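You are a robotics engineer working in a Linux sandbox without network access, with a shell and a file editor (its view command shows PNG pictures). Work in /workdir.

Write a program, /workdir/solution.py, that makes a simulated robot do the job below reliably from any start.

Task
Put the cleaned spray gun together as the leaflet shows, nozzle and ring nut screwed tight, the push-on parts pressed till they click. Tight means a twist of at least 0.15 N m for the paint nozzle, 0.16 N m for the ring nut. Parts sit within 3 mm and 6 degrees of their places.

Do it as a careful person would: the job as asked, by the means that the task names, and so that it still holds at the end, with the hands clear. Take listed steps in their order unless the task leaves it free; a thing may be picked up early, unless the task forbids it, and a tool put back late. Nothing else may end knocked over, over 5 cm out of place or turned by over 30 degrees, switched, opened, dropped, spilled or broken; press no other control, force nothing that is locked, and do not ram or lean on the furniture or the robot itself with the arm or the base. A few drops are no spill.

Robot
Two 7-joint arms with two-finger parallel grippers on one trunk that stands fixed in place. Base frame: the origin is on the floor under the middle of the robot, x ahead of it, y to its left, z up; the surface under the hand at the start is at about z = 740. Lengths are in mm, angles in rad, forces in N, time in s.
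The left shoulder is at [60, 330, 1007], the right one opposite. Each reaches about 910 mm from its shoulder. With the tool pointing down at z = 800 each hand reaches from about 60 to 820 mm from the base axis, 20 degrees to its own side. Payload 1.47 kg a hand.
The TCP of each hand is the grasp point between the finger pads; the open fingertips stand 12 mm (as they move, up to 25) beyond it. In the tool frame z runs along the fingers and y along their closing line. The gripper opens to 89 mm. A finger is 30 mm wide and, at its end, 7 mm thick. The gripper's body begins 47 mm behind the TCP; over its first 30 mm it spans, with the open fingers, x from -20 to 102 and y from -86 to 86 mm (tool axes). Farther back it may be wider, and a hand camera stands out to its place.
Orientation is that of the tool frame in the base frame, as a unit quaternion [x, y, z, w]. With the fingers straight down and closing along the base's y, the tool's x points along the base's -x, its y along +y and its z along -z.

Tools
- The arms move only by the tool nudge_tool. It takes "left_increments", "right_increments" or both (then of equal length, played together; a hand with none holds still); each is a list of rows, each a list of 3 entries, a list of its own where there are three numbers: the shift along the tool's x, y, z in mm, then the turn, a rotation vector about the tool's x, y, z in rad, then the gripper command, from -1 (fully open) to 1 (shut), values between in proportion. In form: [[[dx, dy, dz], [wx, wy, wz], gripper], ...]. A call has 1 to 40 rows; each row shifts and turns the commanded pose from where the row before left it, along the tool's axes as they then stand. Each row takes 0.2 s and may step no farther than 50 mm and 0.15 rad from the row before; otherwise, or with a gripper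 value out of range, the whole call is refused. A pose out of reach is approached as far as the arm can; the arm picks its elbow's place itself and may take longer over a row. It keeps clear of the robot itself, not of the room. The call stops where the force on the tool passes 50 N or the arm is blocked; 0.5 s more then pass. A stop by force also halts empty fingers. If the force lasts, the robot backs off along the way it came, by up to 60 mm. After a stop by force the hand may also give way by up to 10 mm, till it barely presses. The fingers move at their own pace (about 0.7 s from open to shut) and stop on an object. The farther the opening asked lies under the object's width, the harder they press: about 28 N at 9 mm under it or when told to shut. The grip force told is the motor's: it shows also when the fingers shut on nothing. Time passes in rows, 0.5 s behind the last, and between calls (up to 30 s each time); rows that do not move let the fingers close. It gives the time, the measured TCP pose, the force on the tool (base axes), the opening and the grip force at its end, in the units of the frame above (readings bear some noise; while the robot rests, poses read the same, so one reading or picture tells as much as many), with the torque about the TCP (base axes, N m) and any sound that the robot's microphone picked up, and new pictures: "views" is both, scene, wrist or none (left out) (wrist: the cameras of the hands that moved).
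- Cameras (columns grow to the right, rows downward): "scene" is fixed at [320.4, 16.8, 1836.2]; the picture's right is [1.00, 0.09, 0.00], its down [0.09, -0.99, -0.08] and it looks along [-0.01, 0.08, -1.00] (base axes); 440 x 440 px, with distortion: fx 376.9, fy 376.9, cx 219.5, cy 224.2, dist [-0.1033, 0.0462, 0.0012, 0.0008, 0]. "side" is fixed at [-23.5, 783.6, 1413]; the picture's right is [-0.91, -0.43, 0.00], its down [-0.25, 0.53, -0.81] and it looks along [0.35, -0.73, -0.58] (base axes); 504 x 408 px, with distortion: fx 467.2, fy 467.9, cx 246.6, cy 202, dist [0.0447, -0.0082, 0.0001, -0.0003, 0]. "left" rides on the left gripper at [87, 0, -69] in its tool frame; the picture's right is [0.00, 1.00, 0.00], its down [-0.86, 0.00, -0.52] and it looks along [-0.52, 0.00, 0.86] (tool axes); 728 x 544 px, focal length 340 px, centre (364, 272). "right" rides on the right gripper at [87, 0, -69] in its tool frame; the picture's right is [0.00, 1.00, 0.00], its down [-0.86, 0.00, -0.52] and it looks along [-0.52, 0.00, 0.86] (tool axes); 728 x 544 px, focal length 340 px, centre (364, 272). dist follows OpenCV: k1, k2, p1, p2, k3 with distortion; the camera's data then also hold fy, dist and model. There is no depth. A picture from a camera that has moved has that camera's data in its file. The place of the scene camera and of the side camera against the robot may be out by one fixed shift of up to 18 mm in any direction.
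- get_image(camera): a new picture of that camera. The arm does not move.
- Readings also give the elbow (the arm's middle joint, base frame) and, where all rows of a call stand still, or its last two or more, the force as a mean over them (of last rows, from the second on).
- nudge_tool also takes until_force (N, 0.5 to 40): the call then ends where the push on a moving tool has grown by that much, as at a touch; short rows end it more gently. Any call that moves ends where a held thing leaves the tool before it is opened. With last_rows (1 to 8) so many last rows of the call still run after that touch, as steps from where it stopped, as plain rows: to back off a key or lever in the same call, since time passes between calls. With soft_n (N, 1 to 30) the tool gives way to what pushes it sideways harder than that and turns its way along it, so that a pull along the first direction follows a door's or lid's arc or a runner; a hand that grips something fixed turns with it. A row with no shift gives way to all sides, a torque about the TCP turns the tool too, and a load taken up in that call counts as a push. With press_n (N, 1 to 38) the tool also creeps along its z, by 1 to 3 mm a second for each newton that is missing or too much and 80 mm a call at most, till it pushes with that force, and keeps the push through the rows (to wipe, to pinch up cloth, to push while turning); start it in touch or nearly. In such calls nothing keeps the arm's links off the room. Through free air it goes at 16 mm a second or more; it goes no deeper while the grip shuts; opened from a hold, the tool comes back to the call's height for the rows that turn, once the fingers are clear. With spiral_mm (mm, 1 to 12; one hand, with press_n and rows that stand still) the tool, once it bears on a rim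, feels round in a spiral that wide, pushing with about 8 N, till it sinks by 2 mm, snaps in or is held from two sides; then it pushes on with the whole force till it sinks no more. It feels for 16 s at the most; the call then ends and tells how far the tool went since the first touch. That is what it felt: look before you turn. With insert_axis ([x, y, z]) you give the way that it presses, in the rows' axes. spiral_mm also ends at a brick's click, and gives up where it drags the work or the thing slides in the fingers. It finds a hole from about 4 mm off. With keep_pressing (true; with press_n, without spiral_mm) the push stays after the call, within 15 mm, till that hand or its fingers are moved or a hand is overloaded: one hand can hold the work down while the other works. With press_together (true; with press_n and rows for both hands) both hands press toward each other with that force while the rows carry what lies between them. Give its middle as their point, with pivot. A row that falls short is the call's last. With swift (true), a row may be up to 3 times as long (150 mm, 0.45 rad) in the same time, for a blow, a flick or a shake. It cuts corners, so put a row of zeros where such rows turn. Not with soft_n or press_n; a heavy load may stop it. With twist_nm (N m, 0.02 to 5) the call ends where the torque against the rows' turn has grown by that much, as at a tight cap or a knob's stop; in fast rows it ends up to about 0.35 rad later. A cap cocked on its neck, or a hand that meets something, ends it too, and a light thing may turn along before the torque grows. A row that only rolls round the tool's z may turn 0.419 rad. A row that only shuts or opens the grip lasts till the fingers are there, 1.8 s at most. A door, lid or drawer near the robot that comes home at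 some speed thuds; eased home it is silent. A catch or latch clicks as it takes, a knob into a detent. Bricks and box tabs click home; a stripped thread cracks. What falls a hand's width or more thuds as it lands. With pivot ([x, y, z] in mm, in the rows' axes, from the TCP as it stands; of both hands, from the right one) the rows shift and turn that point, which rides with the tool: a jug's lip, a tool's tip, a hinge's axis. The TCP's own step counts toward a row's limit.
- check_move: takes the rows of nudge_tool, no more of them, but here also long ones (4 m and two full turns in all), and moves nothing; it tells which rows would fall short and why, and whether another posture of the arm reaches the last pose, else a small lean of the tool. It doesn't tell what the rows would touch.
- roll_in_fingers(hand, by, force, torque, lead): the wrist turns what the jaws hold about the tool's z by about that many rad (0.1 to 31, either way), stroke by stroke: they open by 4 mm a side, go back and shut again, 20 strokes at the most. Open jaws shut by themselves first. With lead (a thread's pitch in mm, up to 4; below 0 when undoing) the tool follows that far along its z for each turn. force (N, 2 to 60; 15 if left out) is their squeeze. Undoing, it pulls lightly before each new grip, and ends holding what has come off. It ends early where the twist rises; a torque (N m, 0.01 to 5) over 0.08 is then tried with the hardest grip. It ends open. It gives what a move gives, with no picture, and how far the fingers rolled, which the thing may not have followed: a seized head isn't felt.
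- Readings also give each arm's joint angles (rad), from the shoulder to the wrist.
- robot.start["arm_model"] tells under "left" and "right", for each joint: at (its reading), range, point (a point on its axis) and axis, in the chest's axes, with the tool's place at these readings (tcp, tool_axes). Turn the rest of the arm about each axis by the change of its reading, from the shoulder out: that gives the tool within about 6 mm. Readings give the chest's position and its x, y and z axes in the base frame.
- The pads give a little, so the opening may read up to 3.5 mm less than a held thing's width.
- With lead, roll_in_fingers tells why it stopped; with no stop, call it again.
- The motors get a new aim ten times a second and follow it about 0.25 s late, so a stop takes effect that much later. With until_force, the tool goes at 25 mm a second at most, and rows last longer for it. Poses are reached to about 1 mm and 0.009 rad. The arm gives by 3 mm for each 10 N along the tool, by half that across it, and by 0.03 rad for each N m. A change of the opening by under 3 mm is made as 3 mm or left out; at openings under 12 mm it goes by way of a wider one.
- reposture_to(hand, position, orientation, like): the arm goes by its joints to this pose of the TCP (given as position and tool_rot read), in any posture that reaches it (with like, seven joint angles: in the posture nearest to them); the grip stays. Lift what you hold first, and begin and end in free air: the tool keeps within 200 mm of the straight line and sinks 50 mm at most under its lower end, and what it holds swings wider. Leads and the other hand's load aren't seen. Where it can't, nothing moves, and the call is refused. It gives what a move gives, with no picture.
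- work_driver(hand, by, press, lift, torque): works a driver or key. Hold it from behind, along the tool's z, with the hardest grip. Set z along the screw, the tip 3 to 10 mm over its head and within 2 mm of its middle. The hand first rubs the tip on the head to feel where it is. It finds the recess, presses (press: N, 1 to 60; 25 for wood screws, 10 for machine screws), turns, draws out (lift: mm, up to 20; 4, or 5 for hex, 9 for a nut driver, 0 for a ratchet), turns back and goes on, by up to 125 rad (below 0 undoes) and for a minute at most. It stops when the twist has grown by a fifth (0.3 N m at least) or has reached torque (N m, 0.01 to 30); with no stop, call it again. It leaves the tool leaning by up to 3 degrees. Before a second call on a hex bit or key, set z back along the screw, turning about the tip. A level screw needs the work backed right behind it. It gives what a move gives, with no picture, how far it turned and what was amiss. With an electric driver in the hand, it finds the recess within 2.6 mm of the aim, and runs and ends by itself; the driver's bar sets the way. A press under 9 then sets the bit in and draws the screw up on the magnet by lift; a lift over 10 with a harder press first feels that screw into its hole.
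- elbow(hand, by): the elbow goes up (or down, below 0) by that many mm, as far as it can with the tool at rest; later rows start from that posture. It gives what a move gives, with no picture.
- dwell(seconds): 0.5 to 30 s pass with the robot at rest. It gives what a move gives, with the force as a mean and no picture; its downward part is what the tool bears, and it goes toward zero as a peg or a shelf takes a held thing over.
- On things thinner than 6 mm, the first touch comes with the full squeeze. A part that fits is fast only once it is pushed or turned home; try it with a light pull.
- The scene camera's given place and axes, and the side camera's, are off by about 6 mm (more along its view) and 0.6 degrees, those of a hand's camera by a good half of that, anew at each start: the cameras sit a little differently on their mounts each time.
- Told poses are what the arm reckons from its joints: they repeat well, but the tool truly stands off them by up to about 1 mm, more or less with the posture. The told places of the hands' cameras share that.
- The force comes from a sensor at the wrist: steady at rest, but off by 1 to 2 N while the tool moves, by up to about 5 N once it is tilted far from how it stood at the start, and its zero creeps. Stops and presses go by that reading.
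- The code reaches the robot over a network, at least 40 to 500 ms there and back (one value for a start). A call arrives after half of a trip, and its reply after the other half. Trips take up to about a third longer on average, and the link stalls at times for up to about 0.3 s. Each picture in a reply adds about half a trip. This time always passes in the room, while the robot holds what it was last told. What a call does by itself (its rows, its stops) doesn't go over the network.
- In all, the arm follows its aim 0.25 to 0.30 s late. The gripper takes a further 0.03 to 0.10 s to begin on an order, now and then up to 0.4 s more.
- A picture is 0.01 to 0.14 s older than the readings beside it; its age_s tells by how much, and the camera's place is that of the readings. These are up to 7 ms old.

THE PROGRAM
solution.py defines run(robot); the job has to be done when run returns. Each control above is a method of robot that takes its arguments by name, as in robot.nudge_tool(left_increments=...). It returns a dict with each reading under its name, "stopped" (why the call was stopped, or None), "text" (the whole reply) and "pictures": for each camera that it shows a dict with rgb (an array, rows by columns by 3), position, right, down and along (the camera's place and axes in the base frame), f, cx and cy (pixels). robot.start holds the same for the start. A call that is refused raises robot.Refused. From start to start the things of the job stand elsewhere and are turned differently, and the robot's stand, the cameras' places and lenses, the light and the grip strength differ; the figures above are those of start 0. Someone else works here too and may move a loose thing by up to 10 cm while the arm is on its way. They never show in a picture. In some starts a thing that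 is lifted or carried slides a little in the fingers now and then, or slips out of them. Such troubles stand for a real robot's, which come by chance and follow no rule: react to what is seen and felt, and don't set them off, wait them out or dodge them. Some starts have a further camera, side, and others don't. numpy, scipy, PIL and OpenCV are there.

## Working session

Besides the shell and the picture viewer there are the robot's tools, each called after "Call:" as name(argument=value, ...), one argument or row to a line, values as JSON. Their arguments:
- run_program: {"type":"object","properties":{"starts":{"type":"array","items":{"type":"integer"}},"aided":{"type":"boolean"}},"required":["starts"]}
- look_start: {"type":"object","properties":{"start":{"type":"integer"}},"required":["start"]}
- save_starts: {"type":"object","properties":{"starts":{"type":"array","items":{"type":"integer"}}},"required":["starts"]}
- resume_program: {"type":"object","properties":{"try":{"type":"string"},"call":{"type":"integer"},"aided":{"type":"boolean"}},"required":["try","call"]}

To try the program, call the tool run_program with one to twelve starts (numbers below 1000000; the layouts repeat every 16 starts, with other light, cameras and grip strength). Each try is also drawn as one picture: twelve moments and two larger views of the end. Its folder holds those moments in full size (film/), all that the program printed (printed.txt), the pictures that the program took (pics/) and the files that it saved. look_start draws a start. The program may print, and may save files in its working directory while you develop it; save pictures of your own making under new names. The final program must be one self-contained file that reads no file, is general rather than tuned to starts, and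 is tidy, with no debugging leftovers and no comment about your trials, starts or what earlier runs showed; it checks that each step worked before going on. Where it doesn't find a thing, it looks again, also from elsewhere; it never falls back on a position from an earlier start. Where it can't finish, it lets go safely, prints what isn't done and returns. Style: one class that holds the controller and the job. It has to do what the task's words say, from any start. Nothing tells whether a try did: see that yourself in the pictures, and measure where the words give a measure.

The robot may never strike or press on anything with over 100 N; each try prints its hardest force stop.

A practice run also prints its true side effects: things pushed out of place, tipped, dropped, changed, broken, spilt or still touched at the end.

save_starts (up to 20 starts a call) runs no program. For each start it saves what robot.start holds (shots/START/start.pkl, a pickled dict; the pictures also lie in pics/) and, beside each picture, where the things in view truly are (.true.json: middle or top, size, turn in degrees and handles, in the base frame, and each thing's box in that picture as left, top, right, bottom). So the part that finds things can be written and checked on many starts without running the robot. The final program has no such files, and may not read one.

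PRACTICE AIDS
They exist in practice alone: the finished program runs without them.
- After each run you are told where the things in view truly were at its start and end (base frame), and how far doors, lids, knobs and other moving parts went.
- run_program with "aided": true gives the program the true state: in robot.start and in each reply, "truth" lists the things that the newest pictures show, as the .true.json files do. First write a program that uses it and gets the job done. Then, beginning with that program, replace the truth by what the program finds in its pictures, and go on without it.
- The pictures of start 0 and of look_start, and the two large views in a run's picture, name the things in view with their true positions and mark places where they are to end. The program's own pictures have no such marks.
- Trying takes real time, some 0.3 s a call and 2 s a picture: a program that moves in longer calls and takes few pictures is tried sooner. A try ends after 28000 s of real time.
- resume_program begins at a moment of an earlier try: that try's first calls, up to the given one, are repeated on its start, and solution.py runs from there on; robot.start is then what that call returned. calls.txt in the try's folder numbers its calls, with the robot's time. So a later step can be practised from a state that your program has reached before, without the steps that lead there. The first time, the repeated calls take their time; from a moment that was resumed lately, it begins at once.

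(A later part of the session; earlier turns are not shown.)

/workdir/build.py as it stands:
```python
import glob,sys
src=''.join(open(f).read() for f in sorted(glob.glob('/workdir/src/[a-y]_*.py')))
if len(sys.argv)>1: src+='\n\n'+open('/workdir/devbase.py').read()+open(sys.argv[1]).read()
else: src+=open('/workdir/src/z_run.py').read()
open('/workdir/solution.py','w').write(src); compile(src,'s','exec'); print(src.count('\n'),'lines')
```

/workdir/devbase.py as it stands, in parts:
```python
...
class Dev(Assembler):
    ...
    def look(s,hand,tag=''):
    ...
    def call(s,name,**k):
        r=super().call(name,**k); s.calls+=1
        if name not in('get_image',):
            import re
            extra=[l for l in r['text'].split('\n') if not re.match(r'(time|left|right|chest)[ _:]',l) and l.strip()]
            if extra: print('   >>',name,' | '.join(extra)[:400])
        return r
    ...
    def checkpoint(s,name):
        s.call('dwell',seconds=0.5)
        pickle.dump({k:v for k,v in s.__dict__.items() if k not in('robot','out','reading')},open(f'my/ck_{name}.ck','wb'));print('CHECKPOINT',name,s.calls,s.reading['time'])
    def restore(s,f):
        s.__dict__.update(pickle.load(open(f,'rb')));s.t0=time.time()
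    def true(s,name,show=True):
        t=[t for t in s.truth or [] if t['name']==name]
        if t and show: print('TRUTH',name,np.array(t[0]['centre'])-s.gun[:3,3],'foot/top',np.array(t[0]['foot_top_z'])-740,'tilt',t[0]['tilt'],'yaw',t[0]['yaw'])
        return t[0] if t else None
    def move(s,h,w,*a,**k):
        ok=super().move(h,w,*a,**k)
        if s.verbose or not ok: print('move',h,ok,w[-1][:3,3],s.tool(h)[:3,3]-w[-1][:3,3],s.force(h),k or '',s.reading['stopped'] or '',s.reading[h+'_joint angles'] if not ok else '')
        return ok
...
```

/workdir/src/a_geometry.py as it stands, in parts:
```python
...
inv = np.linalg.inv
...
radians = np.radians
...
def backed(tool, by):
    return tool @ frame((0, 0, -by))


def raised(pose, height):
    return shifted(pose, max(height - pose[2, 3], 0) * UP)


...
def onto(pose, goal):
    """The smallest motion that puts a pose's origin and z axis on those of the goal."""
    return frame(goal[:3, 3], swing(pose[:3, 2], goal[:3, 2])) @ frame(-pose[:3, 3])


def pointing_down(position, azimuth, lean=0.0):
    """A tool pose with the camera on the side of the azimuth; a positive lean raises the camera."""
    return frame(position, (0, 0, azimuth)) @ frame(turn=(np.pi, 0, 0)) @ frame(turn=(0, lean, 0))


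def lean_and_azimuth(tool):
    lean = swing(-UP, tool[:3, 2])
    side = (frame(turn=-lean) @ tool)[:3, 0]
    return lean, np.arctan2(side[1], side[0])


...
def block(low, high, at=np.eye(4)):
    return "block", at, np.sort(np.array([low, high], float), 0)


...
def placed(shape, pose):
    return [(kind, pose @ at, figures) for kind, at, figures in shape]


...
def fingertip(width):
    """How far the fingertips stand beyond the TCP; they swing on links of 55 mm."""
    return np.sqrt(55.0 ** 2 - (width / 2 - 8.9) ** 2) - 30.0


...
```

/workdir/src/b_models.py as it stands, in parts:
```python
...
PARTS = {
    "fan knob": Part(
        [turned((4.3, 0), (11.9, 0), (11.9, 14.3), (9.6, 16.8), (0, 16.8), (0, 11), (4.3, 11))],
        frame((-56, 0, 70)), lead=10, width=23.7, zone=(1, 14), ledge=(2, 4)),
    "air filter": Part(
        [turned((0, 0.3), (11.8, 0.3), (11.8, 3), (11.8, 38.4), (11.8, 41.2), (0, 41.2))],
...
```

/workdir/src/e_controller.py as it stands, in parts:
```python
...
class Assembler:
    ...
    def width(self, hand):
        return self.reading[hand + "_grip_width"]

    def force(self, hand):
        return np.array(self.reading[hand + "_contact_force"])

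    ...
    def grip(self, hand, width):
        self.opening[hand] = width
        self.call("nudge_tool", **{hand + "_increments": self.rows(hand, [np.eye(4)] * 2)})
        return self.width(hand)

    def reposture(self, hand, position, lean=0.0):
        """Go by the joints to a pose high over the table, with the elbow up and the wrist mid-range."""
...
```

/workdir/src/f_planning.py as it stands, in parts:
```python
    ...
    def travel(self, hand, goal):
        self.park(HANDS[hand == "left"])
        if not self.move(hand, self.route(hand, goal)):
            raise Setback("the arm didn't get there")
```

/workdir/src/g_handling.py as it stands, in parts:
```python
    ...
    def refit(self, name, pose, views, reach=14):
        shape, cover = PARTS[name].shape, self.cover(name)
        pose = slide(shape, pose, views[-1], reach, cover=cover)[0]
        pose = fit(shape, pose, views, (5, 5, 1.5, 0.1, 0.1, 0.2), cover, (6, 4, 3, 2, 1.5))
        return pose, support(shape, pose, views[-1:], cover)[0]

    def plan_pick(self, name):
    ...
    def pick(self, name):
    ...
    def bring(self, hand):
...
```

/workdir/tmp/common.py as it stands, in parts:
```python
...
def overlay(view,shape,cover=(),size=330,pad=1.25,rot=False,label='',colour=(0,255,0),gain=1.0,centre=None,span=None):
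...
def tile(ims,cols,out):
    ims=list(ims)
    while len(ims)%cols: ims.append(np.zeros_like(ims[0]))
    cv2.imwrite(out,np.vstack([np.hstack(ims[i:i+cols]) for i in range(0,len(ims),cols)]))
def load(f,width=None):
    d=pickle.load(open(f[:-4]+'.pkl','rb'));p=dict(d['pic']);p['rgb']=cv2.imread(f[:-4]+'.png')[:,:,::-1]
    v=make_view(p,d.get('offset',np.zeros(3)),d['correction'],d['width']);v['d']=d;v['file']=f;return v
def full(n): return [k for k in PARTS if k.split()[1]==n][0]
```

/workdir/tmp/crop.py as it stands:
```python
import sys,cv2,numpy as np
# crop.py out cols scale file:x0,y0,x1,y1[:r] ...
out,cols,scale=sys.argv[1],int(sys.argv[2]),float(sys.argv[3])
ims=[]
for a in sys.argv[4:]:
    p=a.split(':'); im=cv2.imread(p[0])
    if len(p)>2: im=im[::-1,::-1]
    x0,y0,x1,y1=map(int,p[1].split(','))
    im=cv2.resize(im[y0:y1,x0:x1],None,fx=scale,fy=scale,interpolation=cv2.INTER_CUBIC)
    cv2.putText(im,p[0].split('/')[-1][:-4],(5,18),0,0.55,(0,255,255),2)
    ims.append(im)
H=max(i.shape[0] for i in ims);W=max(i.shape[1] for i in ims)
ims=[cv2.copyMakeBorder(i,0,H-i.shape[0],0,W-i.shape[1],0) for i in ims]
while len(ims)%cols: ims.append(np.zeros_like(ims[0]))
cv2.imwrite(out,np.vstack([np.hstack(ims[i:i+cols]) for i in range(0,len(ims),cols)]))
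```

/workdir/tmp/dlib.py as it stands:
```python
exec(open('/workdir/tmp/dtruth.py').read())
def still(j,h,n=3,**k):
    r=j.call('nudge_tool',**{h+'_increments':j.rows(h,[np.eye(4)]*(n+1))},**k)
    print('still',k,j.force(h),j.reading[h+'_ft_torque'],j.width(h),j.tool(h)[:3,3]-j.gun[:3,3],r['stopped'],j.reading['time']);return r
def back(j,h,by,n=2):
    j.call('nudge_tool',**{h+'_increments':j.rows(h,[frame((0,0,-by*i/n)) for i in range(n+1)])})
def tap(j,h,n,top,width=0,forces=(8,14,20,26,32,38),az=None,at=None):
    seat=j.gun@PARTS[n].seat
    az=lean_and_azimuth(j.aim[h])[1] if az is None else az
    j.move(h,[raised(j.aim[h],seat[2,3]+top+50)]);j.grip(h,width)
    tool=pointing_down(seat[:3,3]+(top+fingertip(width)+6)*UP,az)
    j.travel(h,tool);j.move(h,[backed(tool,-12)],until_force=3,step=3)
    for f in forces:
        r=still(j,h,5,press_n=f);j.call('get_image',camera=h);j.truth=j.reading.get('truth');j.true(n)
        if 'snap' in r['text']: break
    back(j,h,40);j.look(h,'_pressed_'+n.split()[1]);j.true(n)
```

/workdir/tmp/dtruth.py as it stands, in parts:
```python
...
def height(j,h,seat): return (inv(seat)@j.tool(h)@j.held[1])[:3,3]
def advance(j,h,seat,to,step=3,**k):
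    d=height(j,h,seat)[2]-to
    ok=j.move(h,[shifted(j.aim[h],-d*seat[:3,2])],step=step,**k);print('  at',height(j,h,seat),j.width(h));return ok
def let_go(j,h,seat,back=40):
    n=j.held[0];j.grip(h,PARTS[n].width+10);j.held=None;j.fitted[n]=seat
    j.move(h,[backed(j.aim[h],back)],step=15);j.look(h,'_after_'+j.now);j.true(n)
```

View /workdir/tmp/a.png

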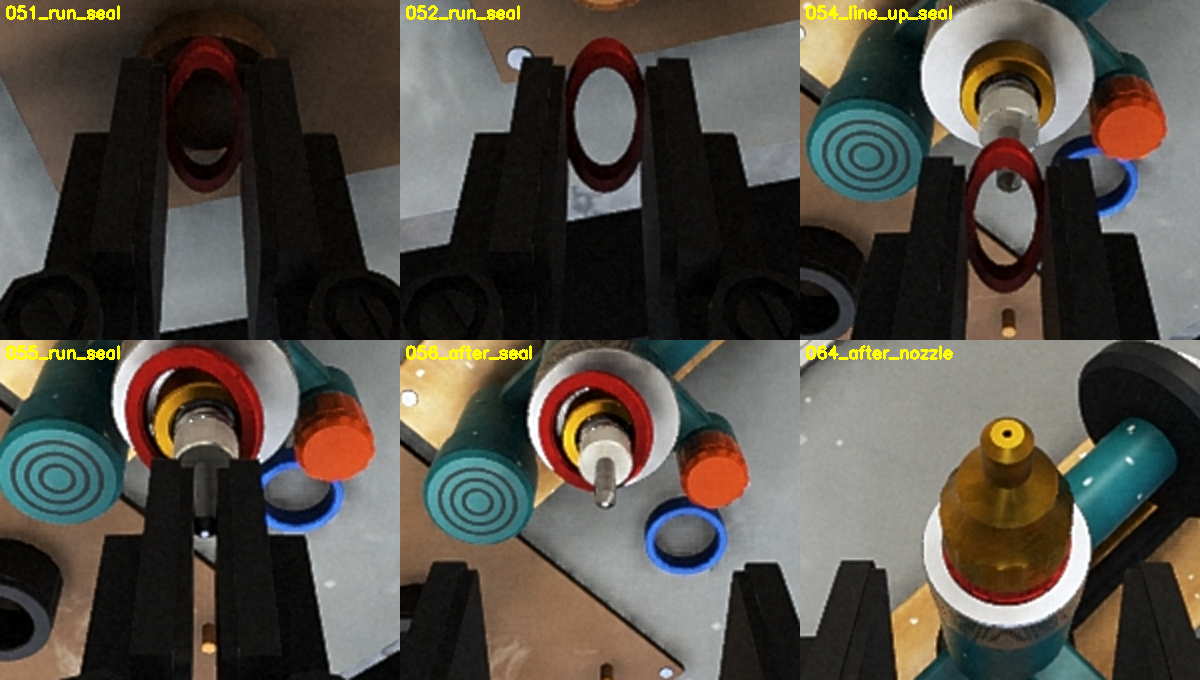

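```bash
cd /workdir && grep dwell runs/014_start3/calls.txt | tail -1; sed -i "s/if not re.match(r'(time|left|right|chest)\[ _:\]',l)/if not re.match(r'(time|left|right|chest|stops so far)[ _:]',l)/" devbase.py; cat > tmp/d5.py <<'EOF'
exec(open('/workdir/tmp/dlib.py').read())
def roll(j,h,n,**k):
    r=j.call('roll_in_fingers',hand=h,**k);print('roll',k,r['stopped'],j.force(h),j.reading[h+'_ft_torque'],j.width(h),j.tool(h)[:3,3]-j.gun[:3,3],np.degrees(lean_and_azimuth(j.tool(h))[1]).round(),j.reading['time'])
    print([ (k,v) for k,v in r.items() if not k.startswith(('left','right','chest','text','pictures','truth'))])
    j.look(h,'_roll');j.true(n)
def run(robot):
    j=Dev(robot)
    try:
        j.restore('/workdir/runs/014_start3/my/ck_nozzle2.ck')
        n='paint nozzle';p=PARTS[n];h='left'
        j.move(h,[raised(j.aim[h],1000)])
        tool=pointing_down(j.gun[:3,3]+(0,0,133+fingertip(30)),radians(-45))
        j.move(h,[backed(tool,60),tool],step=30);j.look(h)
        j.checkpoint('nozzle3')
        roll(j,h,n,by=2,lead=1.5,force=15)
        roll(j,h,n,by=4,lead=1.5,force=15)
        roll(j,h,n,by=6,lead=1.5,force=15)
        roll(j,h,n,by=6,lead=1.5,force=15)
        roll(j,h,n,by=6,lead=1.5,force=15,torque=0.18)
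        j.checkpoint('nozzle4')
    except Exception: traceback.print_exc(file=sys.stdout)
EOF
python3 build.py tmp/d5.py
```

```text
251 331.9 s dwell
1029 lines
```

Call:
resume_program(
  try="014_start3",
  call=251,
  aided=true,
)

```text
start 3: the program ran to its end; ended at 438 s after 15 calls; force stops 1, the hardest at 50 N; side effects: none; picture: runs/015_start3/film.png
truly, at the start (base frame, mm): valve spring middle [473.0, 211.0, 764.0], turned 81.0 degrees; valve stem middle [476.0, 99.0, 772.0], turned 140.0 degrees; nozzle seal middle [325.0, 240.0, 757.0], turned -90.0 degrees; air baffle middle [362.0, 13.0, 746.0], turned -118.0 degrees; air cap middle [646.0, 278.0, 761.0], turned 146.0 degrees; air filter middle [561.0, 201.0, 767.0], turned 96.0 degrees; paint nozzle middle [514.0, 323.0, 754.0], turned 43.0 degrees; ring nut middle [420.0, 153.0, 760.0], turned -85.0 degrees; filter cover middle [331.0, 357.0, 750.0], turned 12.0 degrees; fan knob middle [534.0, -13.0, 748.0], turned 62.0 degrees; cup gasket middle [523.0, -317.0, 775.0], turned -180.0 degrees; suction tube middle [414.0, -310.0, 763.0], turned 0.0 degrees; tube strainer middle [331.0, -314.0, 764.0], turned 180.0 degrees; flow cup middle [510.0, 460.0, 781.0], turned -90.0 degrees; paint sieve middle [410.0, 460.0, 762.0], turned -90.0 degrees; bubble level middle [330.0, 460.0, 759.0], turned -90.0 degrees
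truly, at the end (base frame, mm): nozzle seal middle [475.0, -40.0, 867.0], turned -104.0 degrees; air baffle middle [362.0, 13.0, 746.0], turned -118.0 degrees; air cap middle [646.0, 278.0, 761.0], turned 146.0 degrees; paint nozzle middle [475.0, -40.0, 890.0], turned 35.0 degrees; ring nut middle [420.0, 153.0, 760.0], turned -85.0 degrees; filter cover middle [475.0, 20.0, 827.0], turned -45.0 degrees; fan knob middle [419.0, -40.0, 819.0], turned -162.0 degrees; cup gasket middle [523.0, -317.0, 775.0], turned -180.0 degrees; suction tube middle [414.0, -310.0, 763.0], turned 0.0 degrees; tube strainer middle [331.0, -314.0, 764.0], turned 180.0 degrees; leaflet middle [747.0, -39.0, 873.0], turned -84.0 degrees
```

```bash
cd /workdir && ./lg 015 500
```

```text
move left True [ 438.81   -3.4  1000.  ] [0.5  0.5  0.14] [ 0.3 -0.3 -0.6]   
move left True [475.68 -39.95 898.41] [-0.28 -0.45  0.03] [-0.9 -0.5  0.2] {'step': 30}  
look left my/065_run_nozzle
CHECKPOINT nozzle3 254 338.4
   >> roll_in_fingers fingers rolled: 2.007 | strokes: 2
roll {'by': 2, 'lead': 1.5, 'force': 15} None [-0.9 -0.2  0.1] [0.04, -0.13, 0.0] 45.2 [ -0.08   0.14 157.32] -160.0 346.4
[('stopped', None), ('time', 346.4), ('stops so far', '1, the hardest at 50 N'), ('fingers rolled', 2.007), ('strokes', 2)]
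look left my/066_roll
TRUTH paint nozzle [ -0.68  -0.05 152.25] foot/top [132. 174.] tilt 0 yaw -70.0
   >> roll_in_fingers fingers rolled: 3.997 | strokes: 2
roll {'by': 4, 'lead': 1.5, 'force': 15} None [-0.5 -0.4 -0.3] [0.08, -0.07, 0.0] 45.2 [ -0.08  -0.12 157.28] 153.0 364.8
[('stopped', None), ('time', 364.8), ('stops so far', '1, the hardest at 50 N'), ('fingers rolled', 3.997), ('strokes', 2)]
look left my/067_roll
TRUTH paint nozzle [ -0.68  -0.05 151.25] foot/top [131. 173.] tilt 0 yaw 60.0
   >> roll_in_fingers fingers rolled: 6.004 | strokes: 3
roll {'by': 6, 'lead': 1.5, 'force': 15} None [-0.4 -0.6  0. ] [0.09, -0.06, 0.0] 45.2 [ -0.55  -0.1  156.72] 169.0 392.8
[('stopped', None), ('time', 392.8), ('stops so far', '1, the hardest at 50 N'), ('fingers rolled', 6.004), ('strokes', 3)]
look left my/068_roll
TRUTH paint nozzle [ -0.68  -0.05 150.25] foot/top [130. 172.] tilt 0 yaw 77.0
   >> roll_in_fingers fingers rolled: 6.004 | strokes: 3
roll {'by': 6, 'lead': 1.5, 'force': 15} None [-0.7 -0.3 -0.3] [0.05, -0.09, 0.0] 45.2 [ -0.71  -0.08 155.21] -174.0 420.2
[('stopped', None), ('time', 420.2), ('stops so far', '1, the hardest at 50 N'), ('fingers rolled', 6.004), ('strokes', 3)]
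look left my/069_roll
TRUTH paint nozzle [ -0.68  -0.05 149.25] foot/top [129. 171.] tilt 0 yaw 93.0
   >> roll_in_fingers fingers rolled: 0.925 | strokes: 2 | stopped: the twist at the wrist rose to the torque asked for
roll {'by': 6, 'lead': 1.5, 'force': 15, 'torque': 0.18} the twist at the wrist rose to the torque asked for [-0.9 -0.4 -0.3] [0.08, -0.14, -0.01] 45.2 [  0.01  -0.12 155.14] 179.0 436.0
[('stopped', 'the twist at the wrist rose to the torque asked for'), ('time', 436.0), ('stops so far', '1, the hardest at 50 N'), ('fingers rolled', 0.925), ('strokes', 2)]
look left my/070_roll
TRUTH paint nozzle [ -0.68  -0.05 149.25] foot/top [129. 171.] tilt 0 yaw 35.0
CHECKPOINT nozzle4 265 437.6
```

```bash
cd /workdir && grep dwell runs/015_start3/calls.txt | tail -1; cat >> tmp/dlib.py <<'EOF'
def roll(j,h,n,**k):
    r=j.call('roll_in_fingers',hand=h,**k);print('roll',k,r['stopped'],j.force(h),j.reading[h+'_ft_torque'],j.width(h),j.tool(h)[:3,3]-j.gun[:3,3],np.degrees(lean_and_azimuth(j.tool(h))[1]).round(),j.reading['time'])
    j.look(h,'_roll');j.true(n);return r
def curve(j,h,n,steps,by=0.06):
    w=j.width(h);j.grip(h,0)
    for i in range(steps):
        j.call('nudge_tool',**{h+'_increments':[[[0,0,0],[0,0,by],1.0]]+[[[0,0,0],[0,0,0],1.0]]*2},views='wrist')
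        j.truth=j.reading['truth'];print('twist',i,j.reading[h+'_ft_torque'],j.force(h),np.degrees(lean_and_azimuth(j.tool(h))[1]).round(1),j.true(n,False)['yaw'])
    j.grip(h,w);j.look(h)
EOF
cat > tmp/d5.py <<'EOF'
exec(open('/workdir/tmp/dlib.py').read())
def run(robot):
    j=Dev(robot)
    try:
        j.restore('/workdir/runs/015_start3/my/ck_nozzle4.ck')
        n='paint nozzle';p=PARTS[n];h='left'
        curve(j,h,n,10)
        j.move(h,[backed(j.aim[h],70)]);j.reposture(h,(450,100,1060))
        for n,top,w in (('air baffle',11.8,34),('air cap',29.9,10),('ring nut',0,0)):
            j.now=n.split()[1];print('=====',n);p=PARTS[n]
            j.verbose=False;h=j.pick(n);seat=j.bring(h);j.verbose=True
            j.checkpoint(j.now)
            advance(j,h,seat,-2,until_force=3);j.look(h);j.true(n)
            if n=='ring nut': break
            for f in (8,14):
                still(j,h,5,press_n=f);print(height(j,h,seat));j.call('get_image',camera=h);j.truth=j.reading.get('truth');j.true(n)
            back(j,h,4);j.look(h)
            let_go(j,h,seat)
            if n=='air baffle': tap(j,h,n,top,width=w,forces=(8,14,20,26,32))
        j.checkpoint('nut2')
        for i in range(6):
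            r=roll(j,h,n,by=6,lead=1.5,force=15,torque=0.18)
            if r['stopped']: break
        j.checkpoint('nut3')
        curve(j,h,n,12)
    except Exception: traceback.print_exc(file=sys.stdout)
EOF
python3 build.py tmp/d5.py
```

```text
266 437.6 s dwell
1034 lines
```

Call:
resume_program(
  try="015_start3",
  call=266,
  aided=true,
)

```text
start 3: the program ran to its end; ended at 615 s after 129 calls; force stops 0; side effects: hg aircap is still touched; picture: runs/016_start3/film.png
truly, at the start (base frame, mm): valve spring middle [473.0, 211.0, 764.0], turned 81.0 degrees; valve stem middle [476.0, 99.0, 772.0], turned 140.0 degrees; nozzle seal middle [325.0, 240.0, 757.0], turned -90.0 degrees; air baffle middle [362.0, 13.0, 746.0], turned -118.0 degrees; air cap middle [646.0, 278.0, 761.0], turned 146.0 degrees; air filter middle [561.0, 201.0, 767.0], turned 96.0 degrees; paint nozzle middle [514.0, 323.0, 754.0], turned 43.0 degrees; ring nut middle [420.0, 153.0, 760.0], turned -85.0 degrees; filter cover middle [331.0, 357.0, 750.0], turned 12.0 degrees; fan knob middle [534.0, -13.0, 748.0], turned 62.0 degrees; cup gasket middle [523.0, -317.0, 775.0], turned -180.0 degrees; suction tube middle [414.0, -310.0, 763.0], turned 0.0 degrees; tube strainer middle [331.0, -314.0, 764.0], turned 180.0 degrees; flow cup middle [510.0, 460.0, 781.0], turned -90.0 degrees; paint sieve middle [410.0, 460.0, 762.0], turned -90.0 degrees; bubble level middle [330.0, 460.0, 759.0], turned -90.0 degrees
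truly, at the end (base frame, mm): air cap middle [476.0, -40.0, 898.0], turned 44.0 degrees; paint nozzle middle [475.0, -40.0, 890.0], turned 26.0 degrees; ring nut middle [475.0, -40.0, 877.0], turned 76.0 degrees; filter cover middle [475.0, 20.0, 827.0], turned -45.0 degrees; fan knob middle [419.0, -40.0, 819.0], turned -162.0 degrees; cup gasket middle [523.0, -317.0, 775.0], turned -180.0 degrees; suction tube middle [414.0, -310.0, 763.0], turned 0.0 degrees; tube strainer middle [331.0, -314.0, 764.0], turned 180.0 degrees; leaflet middle [747.0, -39.0, 873.0], turned -84.0 degrees
```

```bash
cd /workdir && ./lg 016 200
```

```text
grip left 0 28.5 27.9 [-0.9 -0.8  0. ]
twist 0 [-0.17, -0.07, 0.3] [-0.9  0.3 -0.1] 176.3 33.0
twist 1 [0.14, -0.11, 0.22] [-1.  -0.3  0.1] 173.0 30.0
twist 2 [0.14, -0.16, 0.28] [-1.1 -0.8  0. ] 169.6 27.0
twist 3 [0.0, -0.12, 0.31] [-1.  -0.5  0. ] 166.0 26.0
twist 4 [0.06, -0.23, 0.29] [-1.1 -0.1 -0.1] 162.9 26.0
twist 5 [0.0, -0.09, 0.32] [-0.4 -0.9 -0.2] 159.1 26.0
twist 6 [0.16, -0.15, 0.09] [-0.4 -1.2 -0.2] 155.8 26.0
twist 7 [-0.11, 0.0, 0.17] [-0.3  0.  -0.1] 152.0 26.0
twist 8 [-0.02, -0.05, 0.14] [-0.4 -0.8 -0.2] 148.5 26.0
twist 9 [-0.08, -0.03, 0.04] [-0.2 -0.3 -0.1] 145.1 26.0
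grip left 45.2 45.2 0.1 [-0.9 -0.4 -0.1]
look left my/071_curve_nozzle
move left True [475.46 -40.96 965.89] [-0.05  0.17  0.1 ] [-0.7 -0.6 -0.5]   
===== air baffle
plan right [362.    13.   765.77] lean 7.0167092985348775e-15 az 90.0 [ 0.    0.   25.77] [ 0. -0. -1.]
refit [ 0.53 -0.71 -0.1 ] [-0.    0.01  1.  ] 0.71
refit [-0.03  0.4   0.91] [-0.01  0.    1.  ] 0.64
held [-0.68 -0.94 26.34] [  0.48   0.03 -57.3 ] -> [-2.22 -0.16 27.27] [  1.69   0.36 -57.27] 0.71
seating [476.93 -39.28 893.07] lean 1.7258977639016726 az 27.906176672112387
held [-2.22 -0.16 27.27] [  1.69   0.36 -57.27] -> [-2.1  -0.13 27.08] [  1.76   0.57 -57.27] 0.69
line [0.28 1.38 7.71] gun [ 0.23 -0.22 -0.5 ]
held [-2.1  -0.13 27.08] [  1.76   0.57 -57.27] -> [-2.14 -0.12 27.18] [  1.71   0.59 -57.27] 0.68
line [0.36 0.06 0.26] gun [-0.04 -0.12 -0.51]
CHECKPOINT baffle 299 483.8
   >> nudge_tool STOP18
move right False [476.84 -39.18 891.23] [-0.33 -0.45  4.19] [ 0.  -0.5  0. ] {'step': 3, 'until_force': 3} STOP18 [0.288, 0.19, 0.34, 2.042, -0.094, 0.887, 0.192]
  at [-0.25 -0.22  2.94] 40.8
look right my/077_run_baffle
TRUTH air baffle [  0.32   0.95 134.25] foot/top [129. 141.] tilt 1 yaw 180.0
still {'press_n': 8} [-4.1 -3.   6.2] [0.03, 0.06, 0.0] 40.8 [  0.94   0.97 152.85] None 490.1
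[-0.13  0.43  1.12]
TRUTH air baffle [  0.32   0.95 132.25] foot/top [124. 141.] tilt 5 yaw 180.0
still {'press_n': 14} [-6.8 -5.4 13.6] [-0.03, 0.11, 0.0] 40.8 [  0.84   1.07 152.75] None 492.0
[-0.18  0.55  1.02]
TRUTH air baffle [  0.32   0.95 132.25] foot/top [124. 141.] tilt 5 yaw 180.0
look right my/078_run_baffle
grip right 50.9 50.8 0.0 [-0.2 -0.6 -0.4]
move right True [475.26 -39.53 933.31] [ 0.68 -0.68 -3.87] [ 0.1 -0.9 -0.8] {'step': 15}  
look right my/079_after_baffle
TRUTH air baffle [  0.32   0.95 132.25] foot/top [124. 141.] tilt 5 yaw 180.0
move right True [475.89 -39.69 929.49] [ 0.1  0.1 -0.3] [ 0.1 -0.8 -0.7]   
grip right 34 34.0 0.1 [ 0.3 -0.5 -0.6]
move right True [475.68 -39.95 907.95] [-0.2  -0.05 -0.66] [-0.2 -0.6 -0.3]   
   >> nudge_tool STOP4
move right False [475.68 -39.95 895.95] [-0.2   0.15  5.74] [ 0.1 -0.5  0.1] {'until_force': 3, 'step': 3} STOP4 [0.288, 0.204, 0.34, 1.997, -0.082, 0.958, 0.182]
still {'press_n': 8} [-3.4 -1.9  8.4] [0.05, 0.05, -0.01] 34.0 [  0.3    0.55 160.74] None 503.4
TRUTH air baffle [  0.32   0.95 130.25] foot/top [125. 137.] tilt 0 yaw 180.0
still {'press_n': 14} [-6.1 -3.7 15.2] [-0.02, 0.14, -0.03] 34.8 [  0.2    0.65 160.44] None 505.4
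TRUTH air baffle [  0.32   0.95 130.25] foot/top [125. 137.] tilt 0 yaw 180.0
still {'press_n': 20} [-5.5 -3.3 19.3] [0.01, 0.15, -0.03] 31.2 [  1.3    1.75 161.04] None 507.8
TRUTH air baffle [  0.32  -0.05 130.25] foot/top [125. 137.] tilt 0 yaw 179.0
still {'press_n': 26} [-7.1 -4.6 25.5] [-0.13, 0.21, -0.04] 31.5 [  1.1    1.95 160.84] None 509.8
TRUTH air baffle [  0.32  -0.05 130.25] foot/top [125. 137.] tilt 0 yaw 179.0
still {'press_n': 32} [-10.1  -6.6  32.6] [-0.2, 0.29, -0.03] 32.5 [  1.1    2.05 160.74] None 511.7
TRUTH air baffle [  0.32  -0.05 130.25] foot/top [125. 137.] tilt 0 yaw 179.0
   >> nudge_tool stopped in row 2 (right hand): the held thing left the tool
look right my/080_pressed_baffle
TRUTH air baffle [ -0.68  -0.05 130.25] foot/top [125. 137.] tilt 0 yaw 179.0
===== air cap
plan left [646.   278.   774.28] lean 7.016709298534876e-15 az 7.005467790175641e-16 [ 0.    0.   34.28] [-0. -0. -1.]
refit [ 0.31 -1.   -0.02] [-0.01  0.    1.  ] 0.45
refit [-0.03  0.08  0.13] [-0.01  0.01  1.  ] 0.35
held [ 0.03 -0.31 34.41] [  0.07   0.07 -57.3 ] -> [-0.68 -0.15 35.84] [ -1.17   0.24 -57.29] 0.45
seating [476.48 -41.11 913.56] lean 1.1954124479492265 az -55.5136880719061
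held [-0.68 -0.15 35.84] [ -1.17   0.24 -57.29] -> [-0.49 -0.27 35.69] [ -1.29   0.62 -57.28] 0.43
line [ 0.11 -0.45  6.82] gun [ 0.36 -0.28  0.23]
held [-0.49 -0.27 35.69] [ -1.29   0.62 -57.28] -> [-0.48 -0.31 35.69] [ -1.27   0.72 -57.28] 0.43
line [ 0.3   0.32 -0.7 ] gun [ 0.25 -0.25  0.21]
CHECKPOINT cap 345 538.5
   >> nudge_tool STOP13
move left False [476.94 -41.26 911.12] [ 0.14 -1.17  8.82] [-1.  -0.2  0.5] {'step': 3, 'until_force': 3} STOP13 [0.344, 0.389, 0.447, 1.703, -0.168, 1.119, -0.127]
  at [-1.14  0.16  6.32] 35.2
look left my/086_run_cap
TRUTH air cap [  0.32  -3.05 166.25] foot/top [144. 189.] tilt 2 yaw 91.0
still {'press_n': 8} [-2.5  0.3  7.6] [0.13, -0.08, 0.01] 35.2 [  1.88  -2.83 179.4 ] None 543.9
[-1.59 -0.52  6.51]
TRUTH air cap [  1.32  -3.05 166.25] foot/top [145. 189.] tilt 2 yaw 91.0
still {'press_n': 14} [-3.   2.4 13.7] [0.18, 0.0, 0.01] 35.2 [  1.98  -2.93 179.3 ] None 545.9
[-1.73 -0.69  6.41]
TRUTH air cap [  1.32  -3.05 166.25] foot/top [144. 189.] tilt 2 yaw 91.0
look left my/087_run_cap
grip left 45.5 45.2 0.0 [-0.5 -0.6  0. ]
move left True [478.39 -43.23 959.8 ] [-0.48  0.98 -5.79] [-0.5 -0.2 -0.1] {'step': 15}  
look left my/088_after_cap
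TRUTH air cap [  1.32  -2.05 165.25] foot/top [140. 191.] tilt 10 yaw 90.0
===== ring nut
plan left [420.   153.   773.54] lean 7.016709298534876e-15 az -30.000000000000036 [ 0.    0.   28.04] [ 0. -0. -1.]
refit [ 0.15 -0.56  0.75] [-0. -0.  1.] 0.38
refit [-0.13 -0.13  0.04] [0. 0. 1.] 0.36
held [-0.17  0.44 27.54] [ -0.36   0.06 -57.3 ] -> [-0.4  -0.18 27.49] [  0.28  -0.1  -57.3 ] 0.47
seating [475.86 -40.26 884.24] lean 0.2992513433815266 az -20.020567302929035
held [-0.4  -0.18 27.49] [  0.28  -0.1  -57.3 ] -> [-0.51 -0.13 27.55] [  0.43  -0.18 -57.3 ] 0.44
line [-0.62 -0.04  5.84] gun [ 0.48 -0.47  0.04]
held [-0.51 -0.13 27.55] [  0.43  -0.18 -57.3 ] -> [-0.52 -0.13 27.55] [  0.44  -0.2  -57.3 ] 0.45
line [ 0.06 -0.07  0.57] gun [ 0.28 -0.35 -0.12]
CHECKPOINT nut 373 569.7
   >> nudge_tool STOP11
move left False [476.23 -40.39 882.91] [-0.01 -0.05 45.24] [-1.  -1.1  1.4] {'step': 3, 'until_force': 3} STOP11 [0.342, 0.346, 0.445, 1.747, -0.169, 1.08, 0.489]
  at [-0.09 -0.13 43.97] 53.5
look left my/094_run_nut
TRUTH ring nut [  0.32  -0.05 174.25] foot/top [160. 190.] tilt 1 yaw -75.0
CHECKPOINT nut2 376 574.1
   >> roll_in_fingers fingers rolled: 3.665 | strokes: 2 | stopped: the grip shut on nothing
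roll {'by': 6, 'lead': 1.5, 'force': 15, 'torque': 0.18} the grip shut on nothing [-0.9 -0.3  0. ] [0.05, -0.13, 0.0] 35.2 [  1.13  -0.59 183.5 ] -50.0 594.6
look left my/095_roll
TRUTH ring nut [ -0.68  -0.05 136.25] foot/top [123. 152.] tilt 0 yaw 76.0
CHECKPOINT nut3 379 596.1
grip left 0 35.2 27.8 [-0.9 -0.4  0.2]
twist 0 [0.1, -0.11, 0.0] [-1.  -0.5  0.1] -53.6 76.0
twist 1 [0.06, -0.08, 0.0] [-0.8 -0.4 -0.1] -57.0 76.0
twist 2 [0.08, -0.09, 0.0] [-0.6 -0.6  0.1] -60.4 76.0
twist 3 [0.07, -0.09, 0.0] [-0.7 -0.4  0.1] -63.9 76.0
twist 4 [0.09, -0.11, 0.0] [-0.9 -0.6 -0.5] -67.2 76.0
twist 5 [0.1, -0.08, 0.0] [-0.9 -0.7  0. ] -70.6 76.0
twist 6 [0.06, -0.13, 0.0] [-1.1 -0.6 -0.3] -74.1 76.0
twist 7 [0.05, -0.11, 0.0] [-1.2 -0.3 -0.1] -77.4 76.0
twist 8 [0.1, -0.07, 0.01] [-1.2 -0.4  0.1] -81.1 76.0
twist 9 [0.09, -0.05, 0.01] [-3.4  0.   0.5] -84.5 76.0
twist 10 [0.11, -0.03, 0.01] [-3.4  0.   0.3] -88.1 76.0
twist 11 [0.09, -0.01, 0.01] [-3.4  0.3  0.4] -91.0 76.0
grip left 35.2 35.2 0.9 [-2.2 -0.6  0.8]
look left my/096_curve_nut
```

```bash
cd /workdir && cat > tmp/ov.py <<'EOF'
# ov.py out cols size files...  : overlays of held part (green) and gun/fitted (cyan)
exec(open('/workdir/tmp/common.py').read())
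out,cols,size=sys.argv[1],int(sys.argv[2]),int(sys.argv[3]);ims=[]
plain='plain' in sys.argv
for f in [a for a in sys.argv[4:] if a!='plain']:
    v=load(f);d=v['d'];n=f[:-4].split('_')[-1]
    try: n=full(n)
    except Exception: n=None
    if d['held']: n=d['held'][0];pose=v['tool']@d['held'][1]
    elif n in d['loose']: pose=d['loose'][n]
    else: pose=d['fitted'].get(n,d['gun']@PARTS[n].seat)
    sh=placed(PARTS[n].shape,pose)
    im=overlay(v,sh,size=size,pad=1.9,label=f.split('/')[-1][:-4],gain=1.3,cover=[block((-9e3,)*3,(9e3,)*3)] if plain else ())
    ims.append(im)
tile(ims,cols,out)
EOF
R=runs/016_start3/my; python3 tmp/ov.py tmp/a.png 3 400 $R/082*png $R/083*png $R/085*png $R/086*png $R/088*png $R/077*png
```

```text
(no output)
```

View /workdir/tmp/a.png

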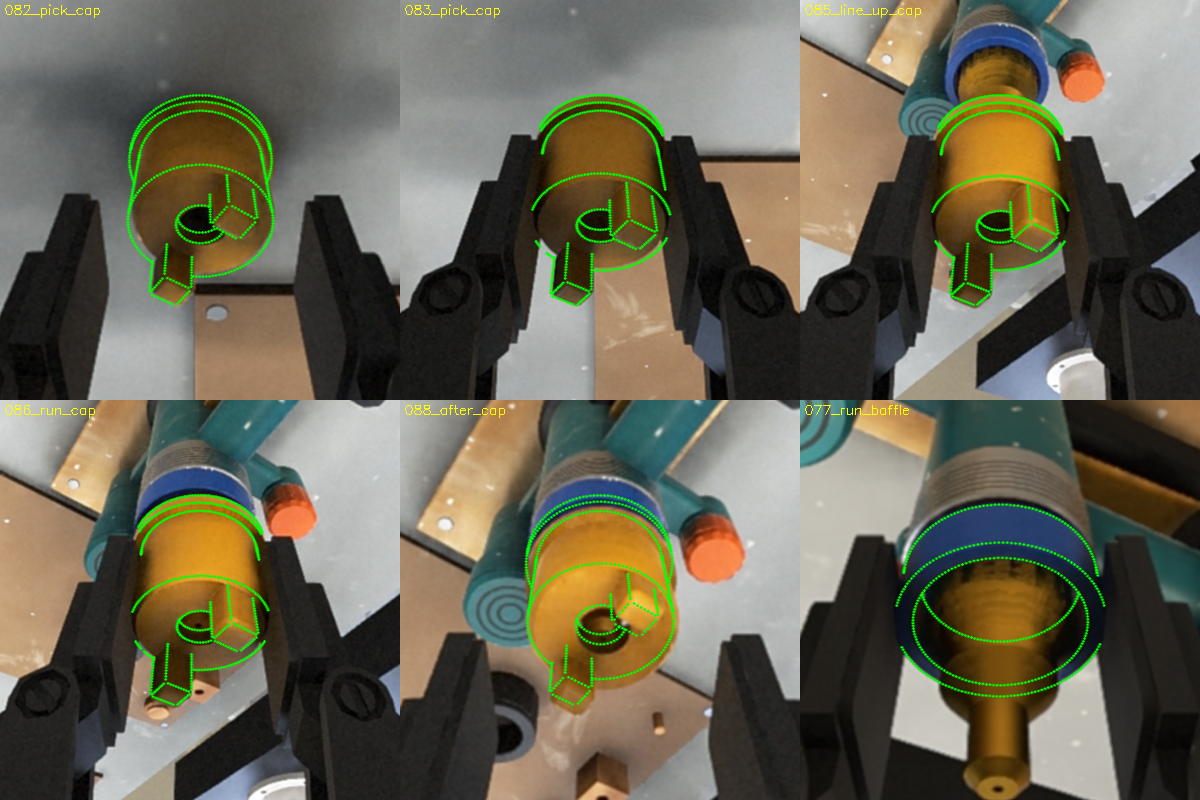

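```bash
cd /workdir && grep dwell runs/016_start3/calls.txt | tail -4; cat > tmp/d5.py <<'EOF'
exec(open('/workdir/tmp/dlib.py').read())
def run(robot):
    j=Dev(robot)
    try:
        j.restore('/workdir/runs/016_start3/my/ck_nut3.ck')
        n='ring nut';p=PARTS[n];h='left';j.held=None;j.fitted[n]=j.gun@p.seat
        j.grip(h,66)
        tool=pointing_down(j.gun[:3,3]+(0,0,128+fingertip(54)),radians(-45))
        j.move(h,[backed(tool,30),tool],step=15);j.look(h)
        for i in range(8):
            r=roll(j,h,n,by=6.28,lead=1.5,force=15,torque=0.18)
            if r['stopped']: break
        j.true('air cap')
        j.checkpoint('nut4')
        curve(j,h,n,12)
        j.move(h,[backed(j.aim[h],70)]);j.reposture(h,(450,100,1060))
        n='cup gasket';j.now='gasket';p=PARTS[n]
        h,tool=j.plan_pick(n);print(h,tool,inv(tool)@j.loose[n])
        j.opening[h]=p.width+10
        j.travel(h,backed(tool,40));v=j.look(h)
        pose,sc=j.refit(n,j.loose[n],[v]);print(pose[:3,3]-j.gun[:3,3],pose[:3,2],sc);tool=onto(j.loose[n],pose)@tool;j.loose[n]=pose
        j.move(h,[tool],step=10);j.look(h);print((inv(j.tool(h))@pose)[:3,3])
        j.checkpoint('gasketpre')
        for w in (56,52,46):
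            j.grip(h,w);j.look(h,'_w%d_gasket'%w);j.true(n)
    except Exception: traceback.print_exc(file=sys.stdout)
EOF
python3 build.py tmp/d5.py
```

```text
346 538.5 s dwell
374 569.7 s dwell
377 574.1 s dwell
380 596.1 s dwell
1034 lines
```

Call:
resume_program(
  try="016_start3",
  call=380,
  aided=true,
)

```text
start 3: the program ran to its end; ended at 724 s after 41 calls; force stops 0; side effects: hg gasket is still touched; picture: runs/017_start3/film.png
truly, at the start (base frame, mm): valve spring middle [473.0, 211.0, 764.0], turned 81.0 degrees; valve stem middle [476.0, 99.0, 772.0], turned 140.0 degrees; nozzle seal middle [325.0, 240.0, 757.0], turned -90.0 degrees; air baffle middle [362.0, 13.0, 746.0], turned -118.0 degrees; air cap middle [646.0, 278.0, 761.0], turned 146.0 degrees; air filter middle [561.0, 201.0, 767.0], turned 96.0 degrees; paint nozzle middle [514.0, 323.0, 754.0], turned 43.0 degrees; ring nut middle [420.0, 153.0, 760.0], turned -85.0 degrees; filter cover middle [331.0, 357.0, 750.0], turned 12.0 degrees; fan knob middle [534.0, -13.0, 748.0], turned 62.0 degrees; cup gasket middle [523.0, -317.0, 775.0], turned -180.0 degrees; suction tube middle [414.0, -310.0, 763.0], turned 0.0 degrees; tube strainer middle [331.0, -314.0, 764.0], turned 180.0 degrees; flow cup middle [510.0, 460.0, 781.0], turned -90.0 degrees; paint sieve middle [410.0, 460.0, 762.0], turned -90.0 degrees; bubble level middle [330.0, 460.0, 759.0], turned -90.0 degrees
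truly, at the end (base frame, mm): air cap middle [476.0, -40.0, 898.0], turned 85.0 degrees; paint nozzle middle [475.0, -40.0, 890.0], turned 26.0 degrees; ring nut middle [475.0, -40.0, 871.0], turned 76.0 degrees; filter cover middle [475.0, 20.0, 827.0], turned -45.0 degrees; fan knob middle [419.0, -40.0, 819.0], turned -162.0 degrees; cup gasket middle [522.0, -317.0, 774.0], turned -180.0 degrees; suction tube middle [414.0, -310.0, 763.0], turned 0.0 degrees; tube strainer middle [331.0, -314.0, 764.0], turned 180.0 degrees; paint sieve middle [410.0, 460.0, 762.0], turned -90.0 degrees; bubble level middle [330.0, 460.0, 759.0], turned -90.0 degrees; flow cup middle [510.0, 460.0, 781.0], turned -90.0 degrees; leaflet middle [747.0, -39.0, 873.0], turned -84.0 degrees; stopwatch middle [330.0, 605.0, 749.0], turned -102.0 degrees; catch beaker middle [330.0, 700.0, 770.0], turned -90.0 degrees
```

```bash
cd /workdir && ./lg 017 200
```

```text
grip left 66 66.0 0.0 [-0.6 -0.5  0.3]
move left True [475.68 -39.95 890.68] [-0.34  0.19 -0.31] [-0.9 -0.3 -0.1] {'step': 15}  
look left my/096_run_nut
   >> roll_in_fingers fingers rolled: 6.283 | strokes: 3
roll {'by': 6.28, 'lead': 1.5, 'force': 15, 'torque': 0.18} None [-1.1 -0.4  0. ] [0.08, -0.15, 0.0] 66.8 [ -0.04  -0.02 149.32] 135.0 618.4
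look left my/097_roll
TRUTH ring nut [ -0.68  -0.05 135.25] foot/top [121. 150.] tilt 0 yaw 76.0
   >> roll_in_fingers fingers rolled: 6.283 | strokes: 3
roll {'by': 6.28, 'lead': 1.5, 'force': 15, 'torque': 0.18} None [-0.8 -0.4 -0.2] [0.07, -0.12, 0.0] 66.8 [ -0.03   0.05 147.69] 135.0 645.8
look left my/098_roll
TRUTH ring nut [ -0.68  -0.05 133.25] foot/top [119. 148.] tilt 0 yaw 77.0
   >> roll_in_fingers fingers rolled: 5.48 | strokes: 4 | stopped: the twist at the wrist rose to the torque asked for
roll {'by': 6.28, 'lead': 1.5, 'force': 15, 'torque': 0.18} the twist at the wrist rose to the torque asked for [-0.9 -0.1 -0.2] [0.03, -0.13, 0.0] 66.8 [  0.49  -0.04 147.  ] -157.0 680.5
look left my/099_roll
TRUTH ring nut [ -0.68  -0.05 131.25] foot/top [117. 146.] tilt 0 yaw 84.0
TRUTH air cap [  0.32  -0.05 157.25] foot/top [137. 179.] tilt 0 yaw 85.0
CHECKPOINT nut4 389 682.1
grip left 0 54.0 28.0 [-1.1  0.  -0.3]
twist 0 [0.08, -0.15, 0.25] [-1.1 -0.8 -0.3] -159.9 81.0
twist 1 [0.02, -0.18, 0.24] [-1.5 -0.5 -0.1] -163.6 77.0
twist 2 [0.05, -0.13, 0.53] [-0.3 -1.  -0.2] -166.4 76.0
twist 3 [0.08, -0.2, 0.39] [ 1.3 -1.3 -0.3] -170.0 76.0
twist 4 [0.03, -0.14, 0.19] [-2.6 -0.3  0.2] -173.8 76.0
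twist 5 [0.1, -0.12, 0.11] [ 0.2 -1.4 -0.3] -177.5 76.0
twist 6 [0.0, -0.15, 0.71] [-0.9 -0.4 -0.1] -179.9 76.0
twist 7 [0.04, -0.14, 0.85] [ 0.9 -1.4 -0.4] 177.0 76.0
twist 8 [0.03, -0.17, 0.69] [ 0.2 -1.  -0.2] 173.2 76.0
twist 9 [0.04, -0.12, 0.7] [-0.7 -0.9 -0.3] 169.8 76.0
twist 10 [0.06, -0.21, 0.57] [ 0.6 -1.5 -0.2] 165.9 76.0
twist 11 [0.03, -0.13, 0.48] [-0.1 -1.  -0.3] 162.3 76.0
grip left 66.8 66.8 0.1 [-1.1 -0.2 -0.3]
look left my/100_curve_nut
move left True [476.19 -39.69 958.01] [-0.34  0.33 -0.8 ] [-0.9 -0.3 -0.7]   
move left True [ 450.94  100.04 1070.  ] [ 0.1  -0.2  -0.19] [-0.9 -0.4 -0.2]   
right [[  -0.     -1.     -0.    523.  ]
 [  -1.     -0.      0.   -329.  ]
 [  -0.      0.     -1.    792.72]
 [   0.      0.      0.      1.  ]] [[  0.     0.     1.   -14.5 ]
 [  1.    -0.    -0.     0.  ]
 [  0.     1.    -0.    17.72]
 [  0.     0.     0.     1.  ]]
move right True [ 523.   -329.    832.72] [0.33 0.12 0.29] [-0.4 -0.4 -0.3]   
look right my/101_run_gasket
[  47.48 -274.54   34.07] [ 0. -1.  0.] 0.6948669761863061
move right True [ 523.19 -328.91  792.59] [-0.64  0.12 -0.86] [-0.1 -0.4  0. ] {'step': 10}  
look right my/102_run_gasket
[-14.12  -0.96  16.98]
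CHECKPOINT gasketpre 414 719.6
grip right 56 56.8 1.1 [-0.4 -0.4  0.1]
look right my/103_w56_gasket
TRUTH cup gasket [  46.32 -277.05   34.25] foot/top [ 1. 68.] tilt 90 yaw -180.0
grip right 52 52.0 0.7 [-0.4 -0.5  0.3]
look right my/104_w52_gasket
TRUTH cup gasket [  46.32 -277.05   33.25] foot/top [-1. 70.] tilt 90 yaw -180.0
grip right 46 46.8 1.0 [ 0.  -0.6  0.8]
look right my/105_w46_gasket
TRUTH cup gasket [  46.32 -277.05   33.25] foot/top [-2. 70.] tilt 90 yaw -180.0
```

```bash
cd /workdir && R=runs/017_start3/my; python3 tmp/crop.py tmp/a.png 3 1.25 $R/101*png:204,180,524,500 $R/102*png:204,220,524,540 $R/103*png:204,220,524,540 $R/104*png:204,220,524,540 $R/105*png:204,220,524,540 $R/100*png:204,220,524,540
```

```text
[ WARN:0@0.014] global loadsave.cpp:275 findDecoder imread_('runs/017_start3/my/101*png'): can't open/read file: check file path/integrity
Traceback (most recent call last):
  File "/workdir/tmp/crop.py", line 9, in <module>
    im=cv2.resize(im[y0:y1,x0:x1],None,fx=scale,fy=scale,interpolation=cv2.INTER_CUBIC)
                  ~~^^^^^^^^^^^^^
TypeError: 'NoneType' object is not subscriptable
```

View /workdir/tmp/a.png

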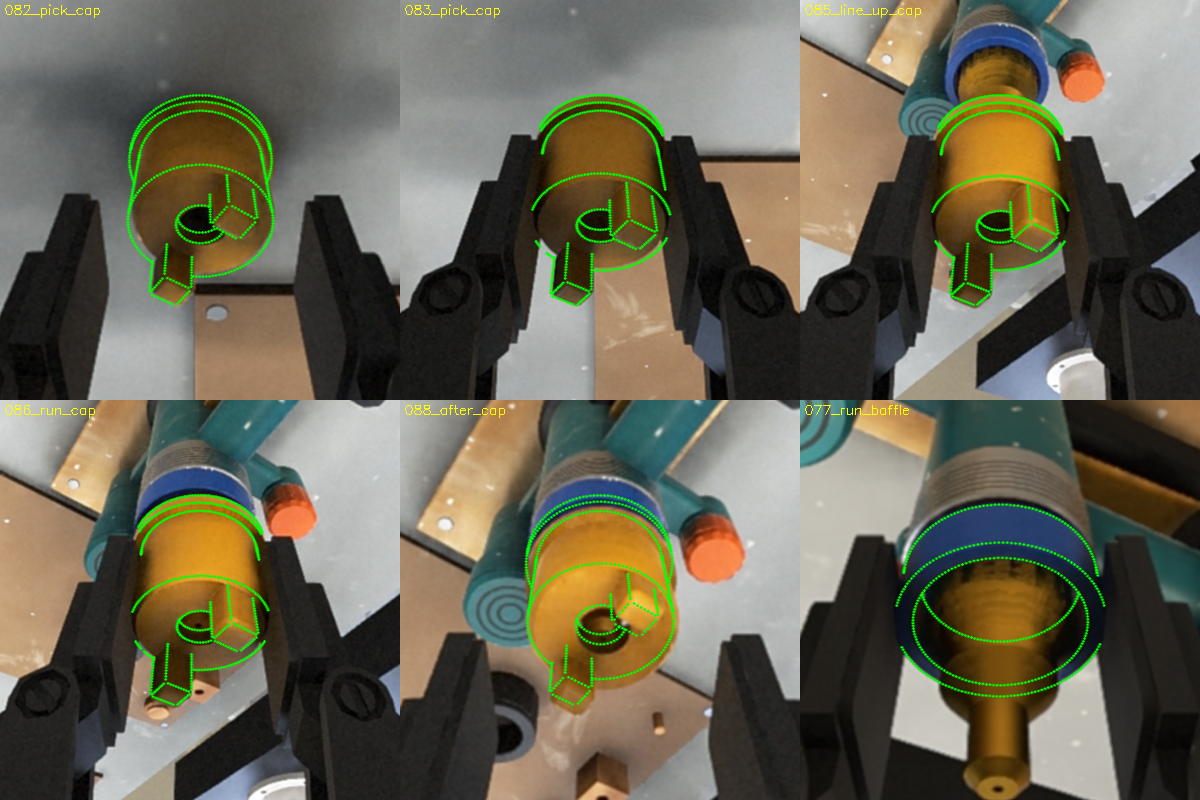

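```bash
cd /workdir && sed -i "s/    p=a.split(':'); im=cv2.imread(p\[0\])/    p=a.split(':'); p[0]=__import__('glob').glob(p[0])[0]; im=cv2.imread(p[0])/" tmp/crop.py; R=runs/017_start3/my; python3 tmp/crop.py tmp/a.png 3 1.25 $R/101*png:204,180,524,500 $R/102*png:204,220,524,540 $R/103*png:204,220,524,540 $R/104*png:204,220,524,540 $R/105*png:204,220,524,540 $R/100*png:204,220,524,540
```

```text
(no output)
```

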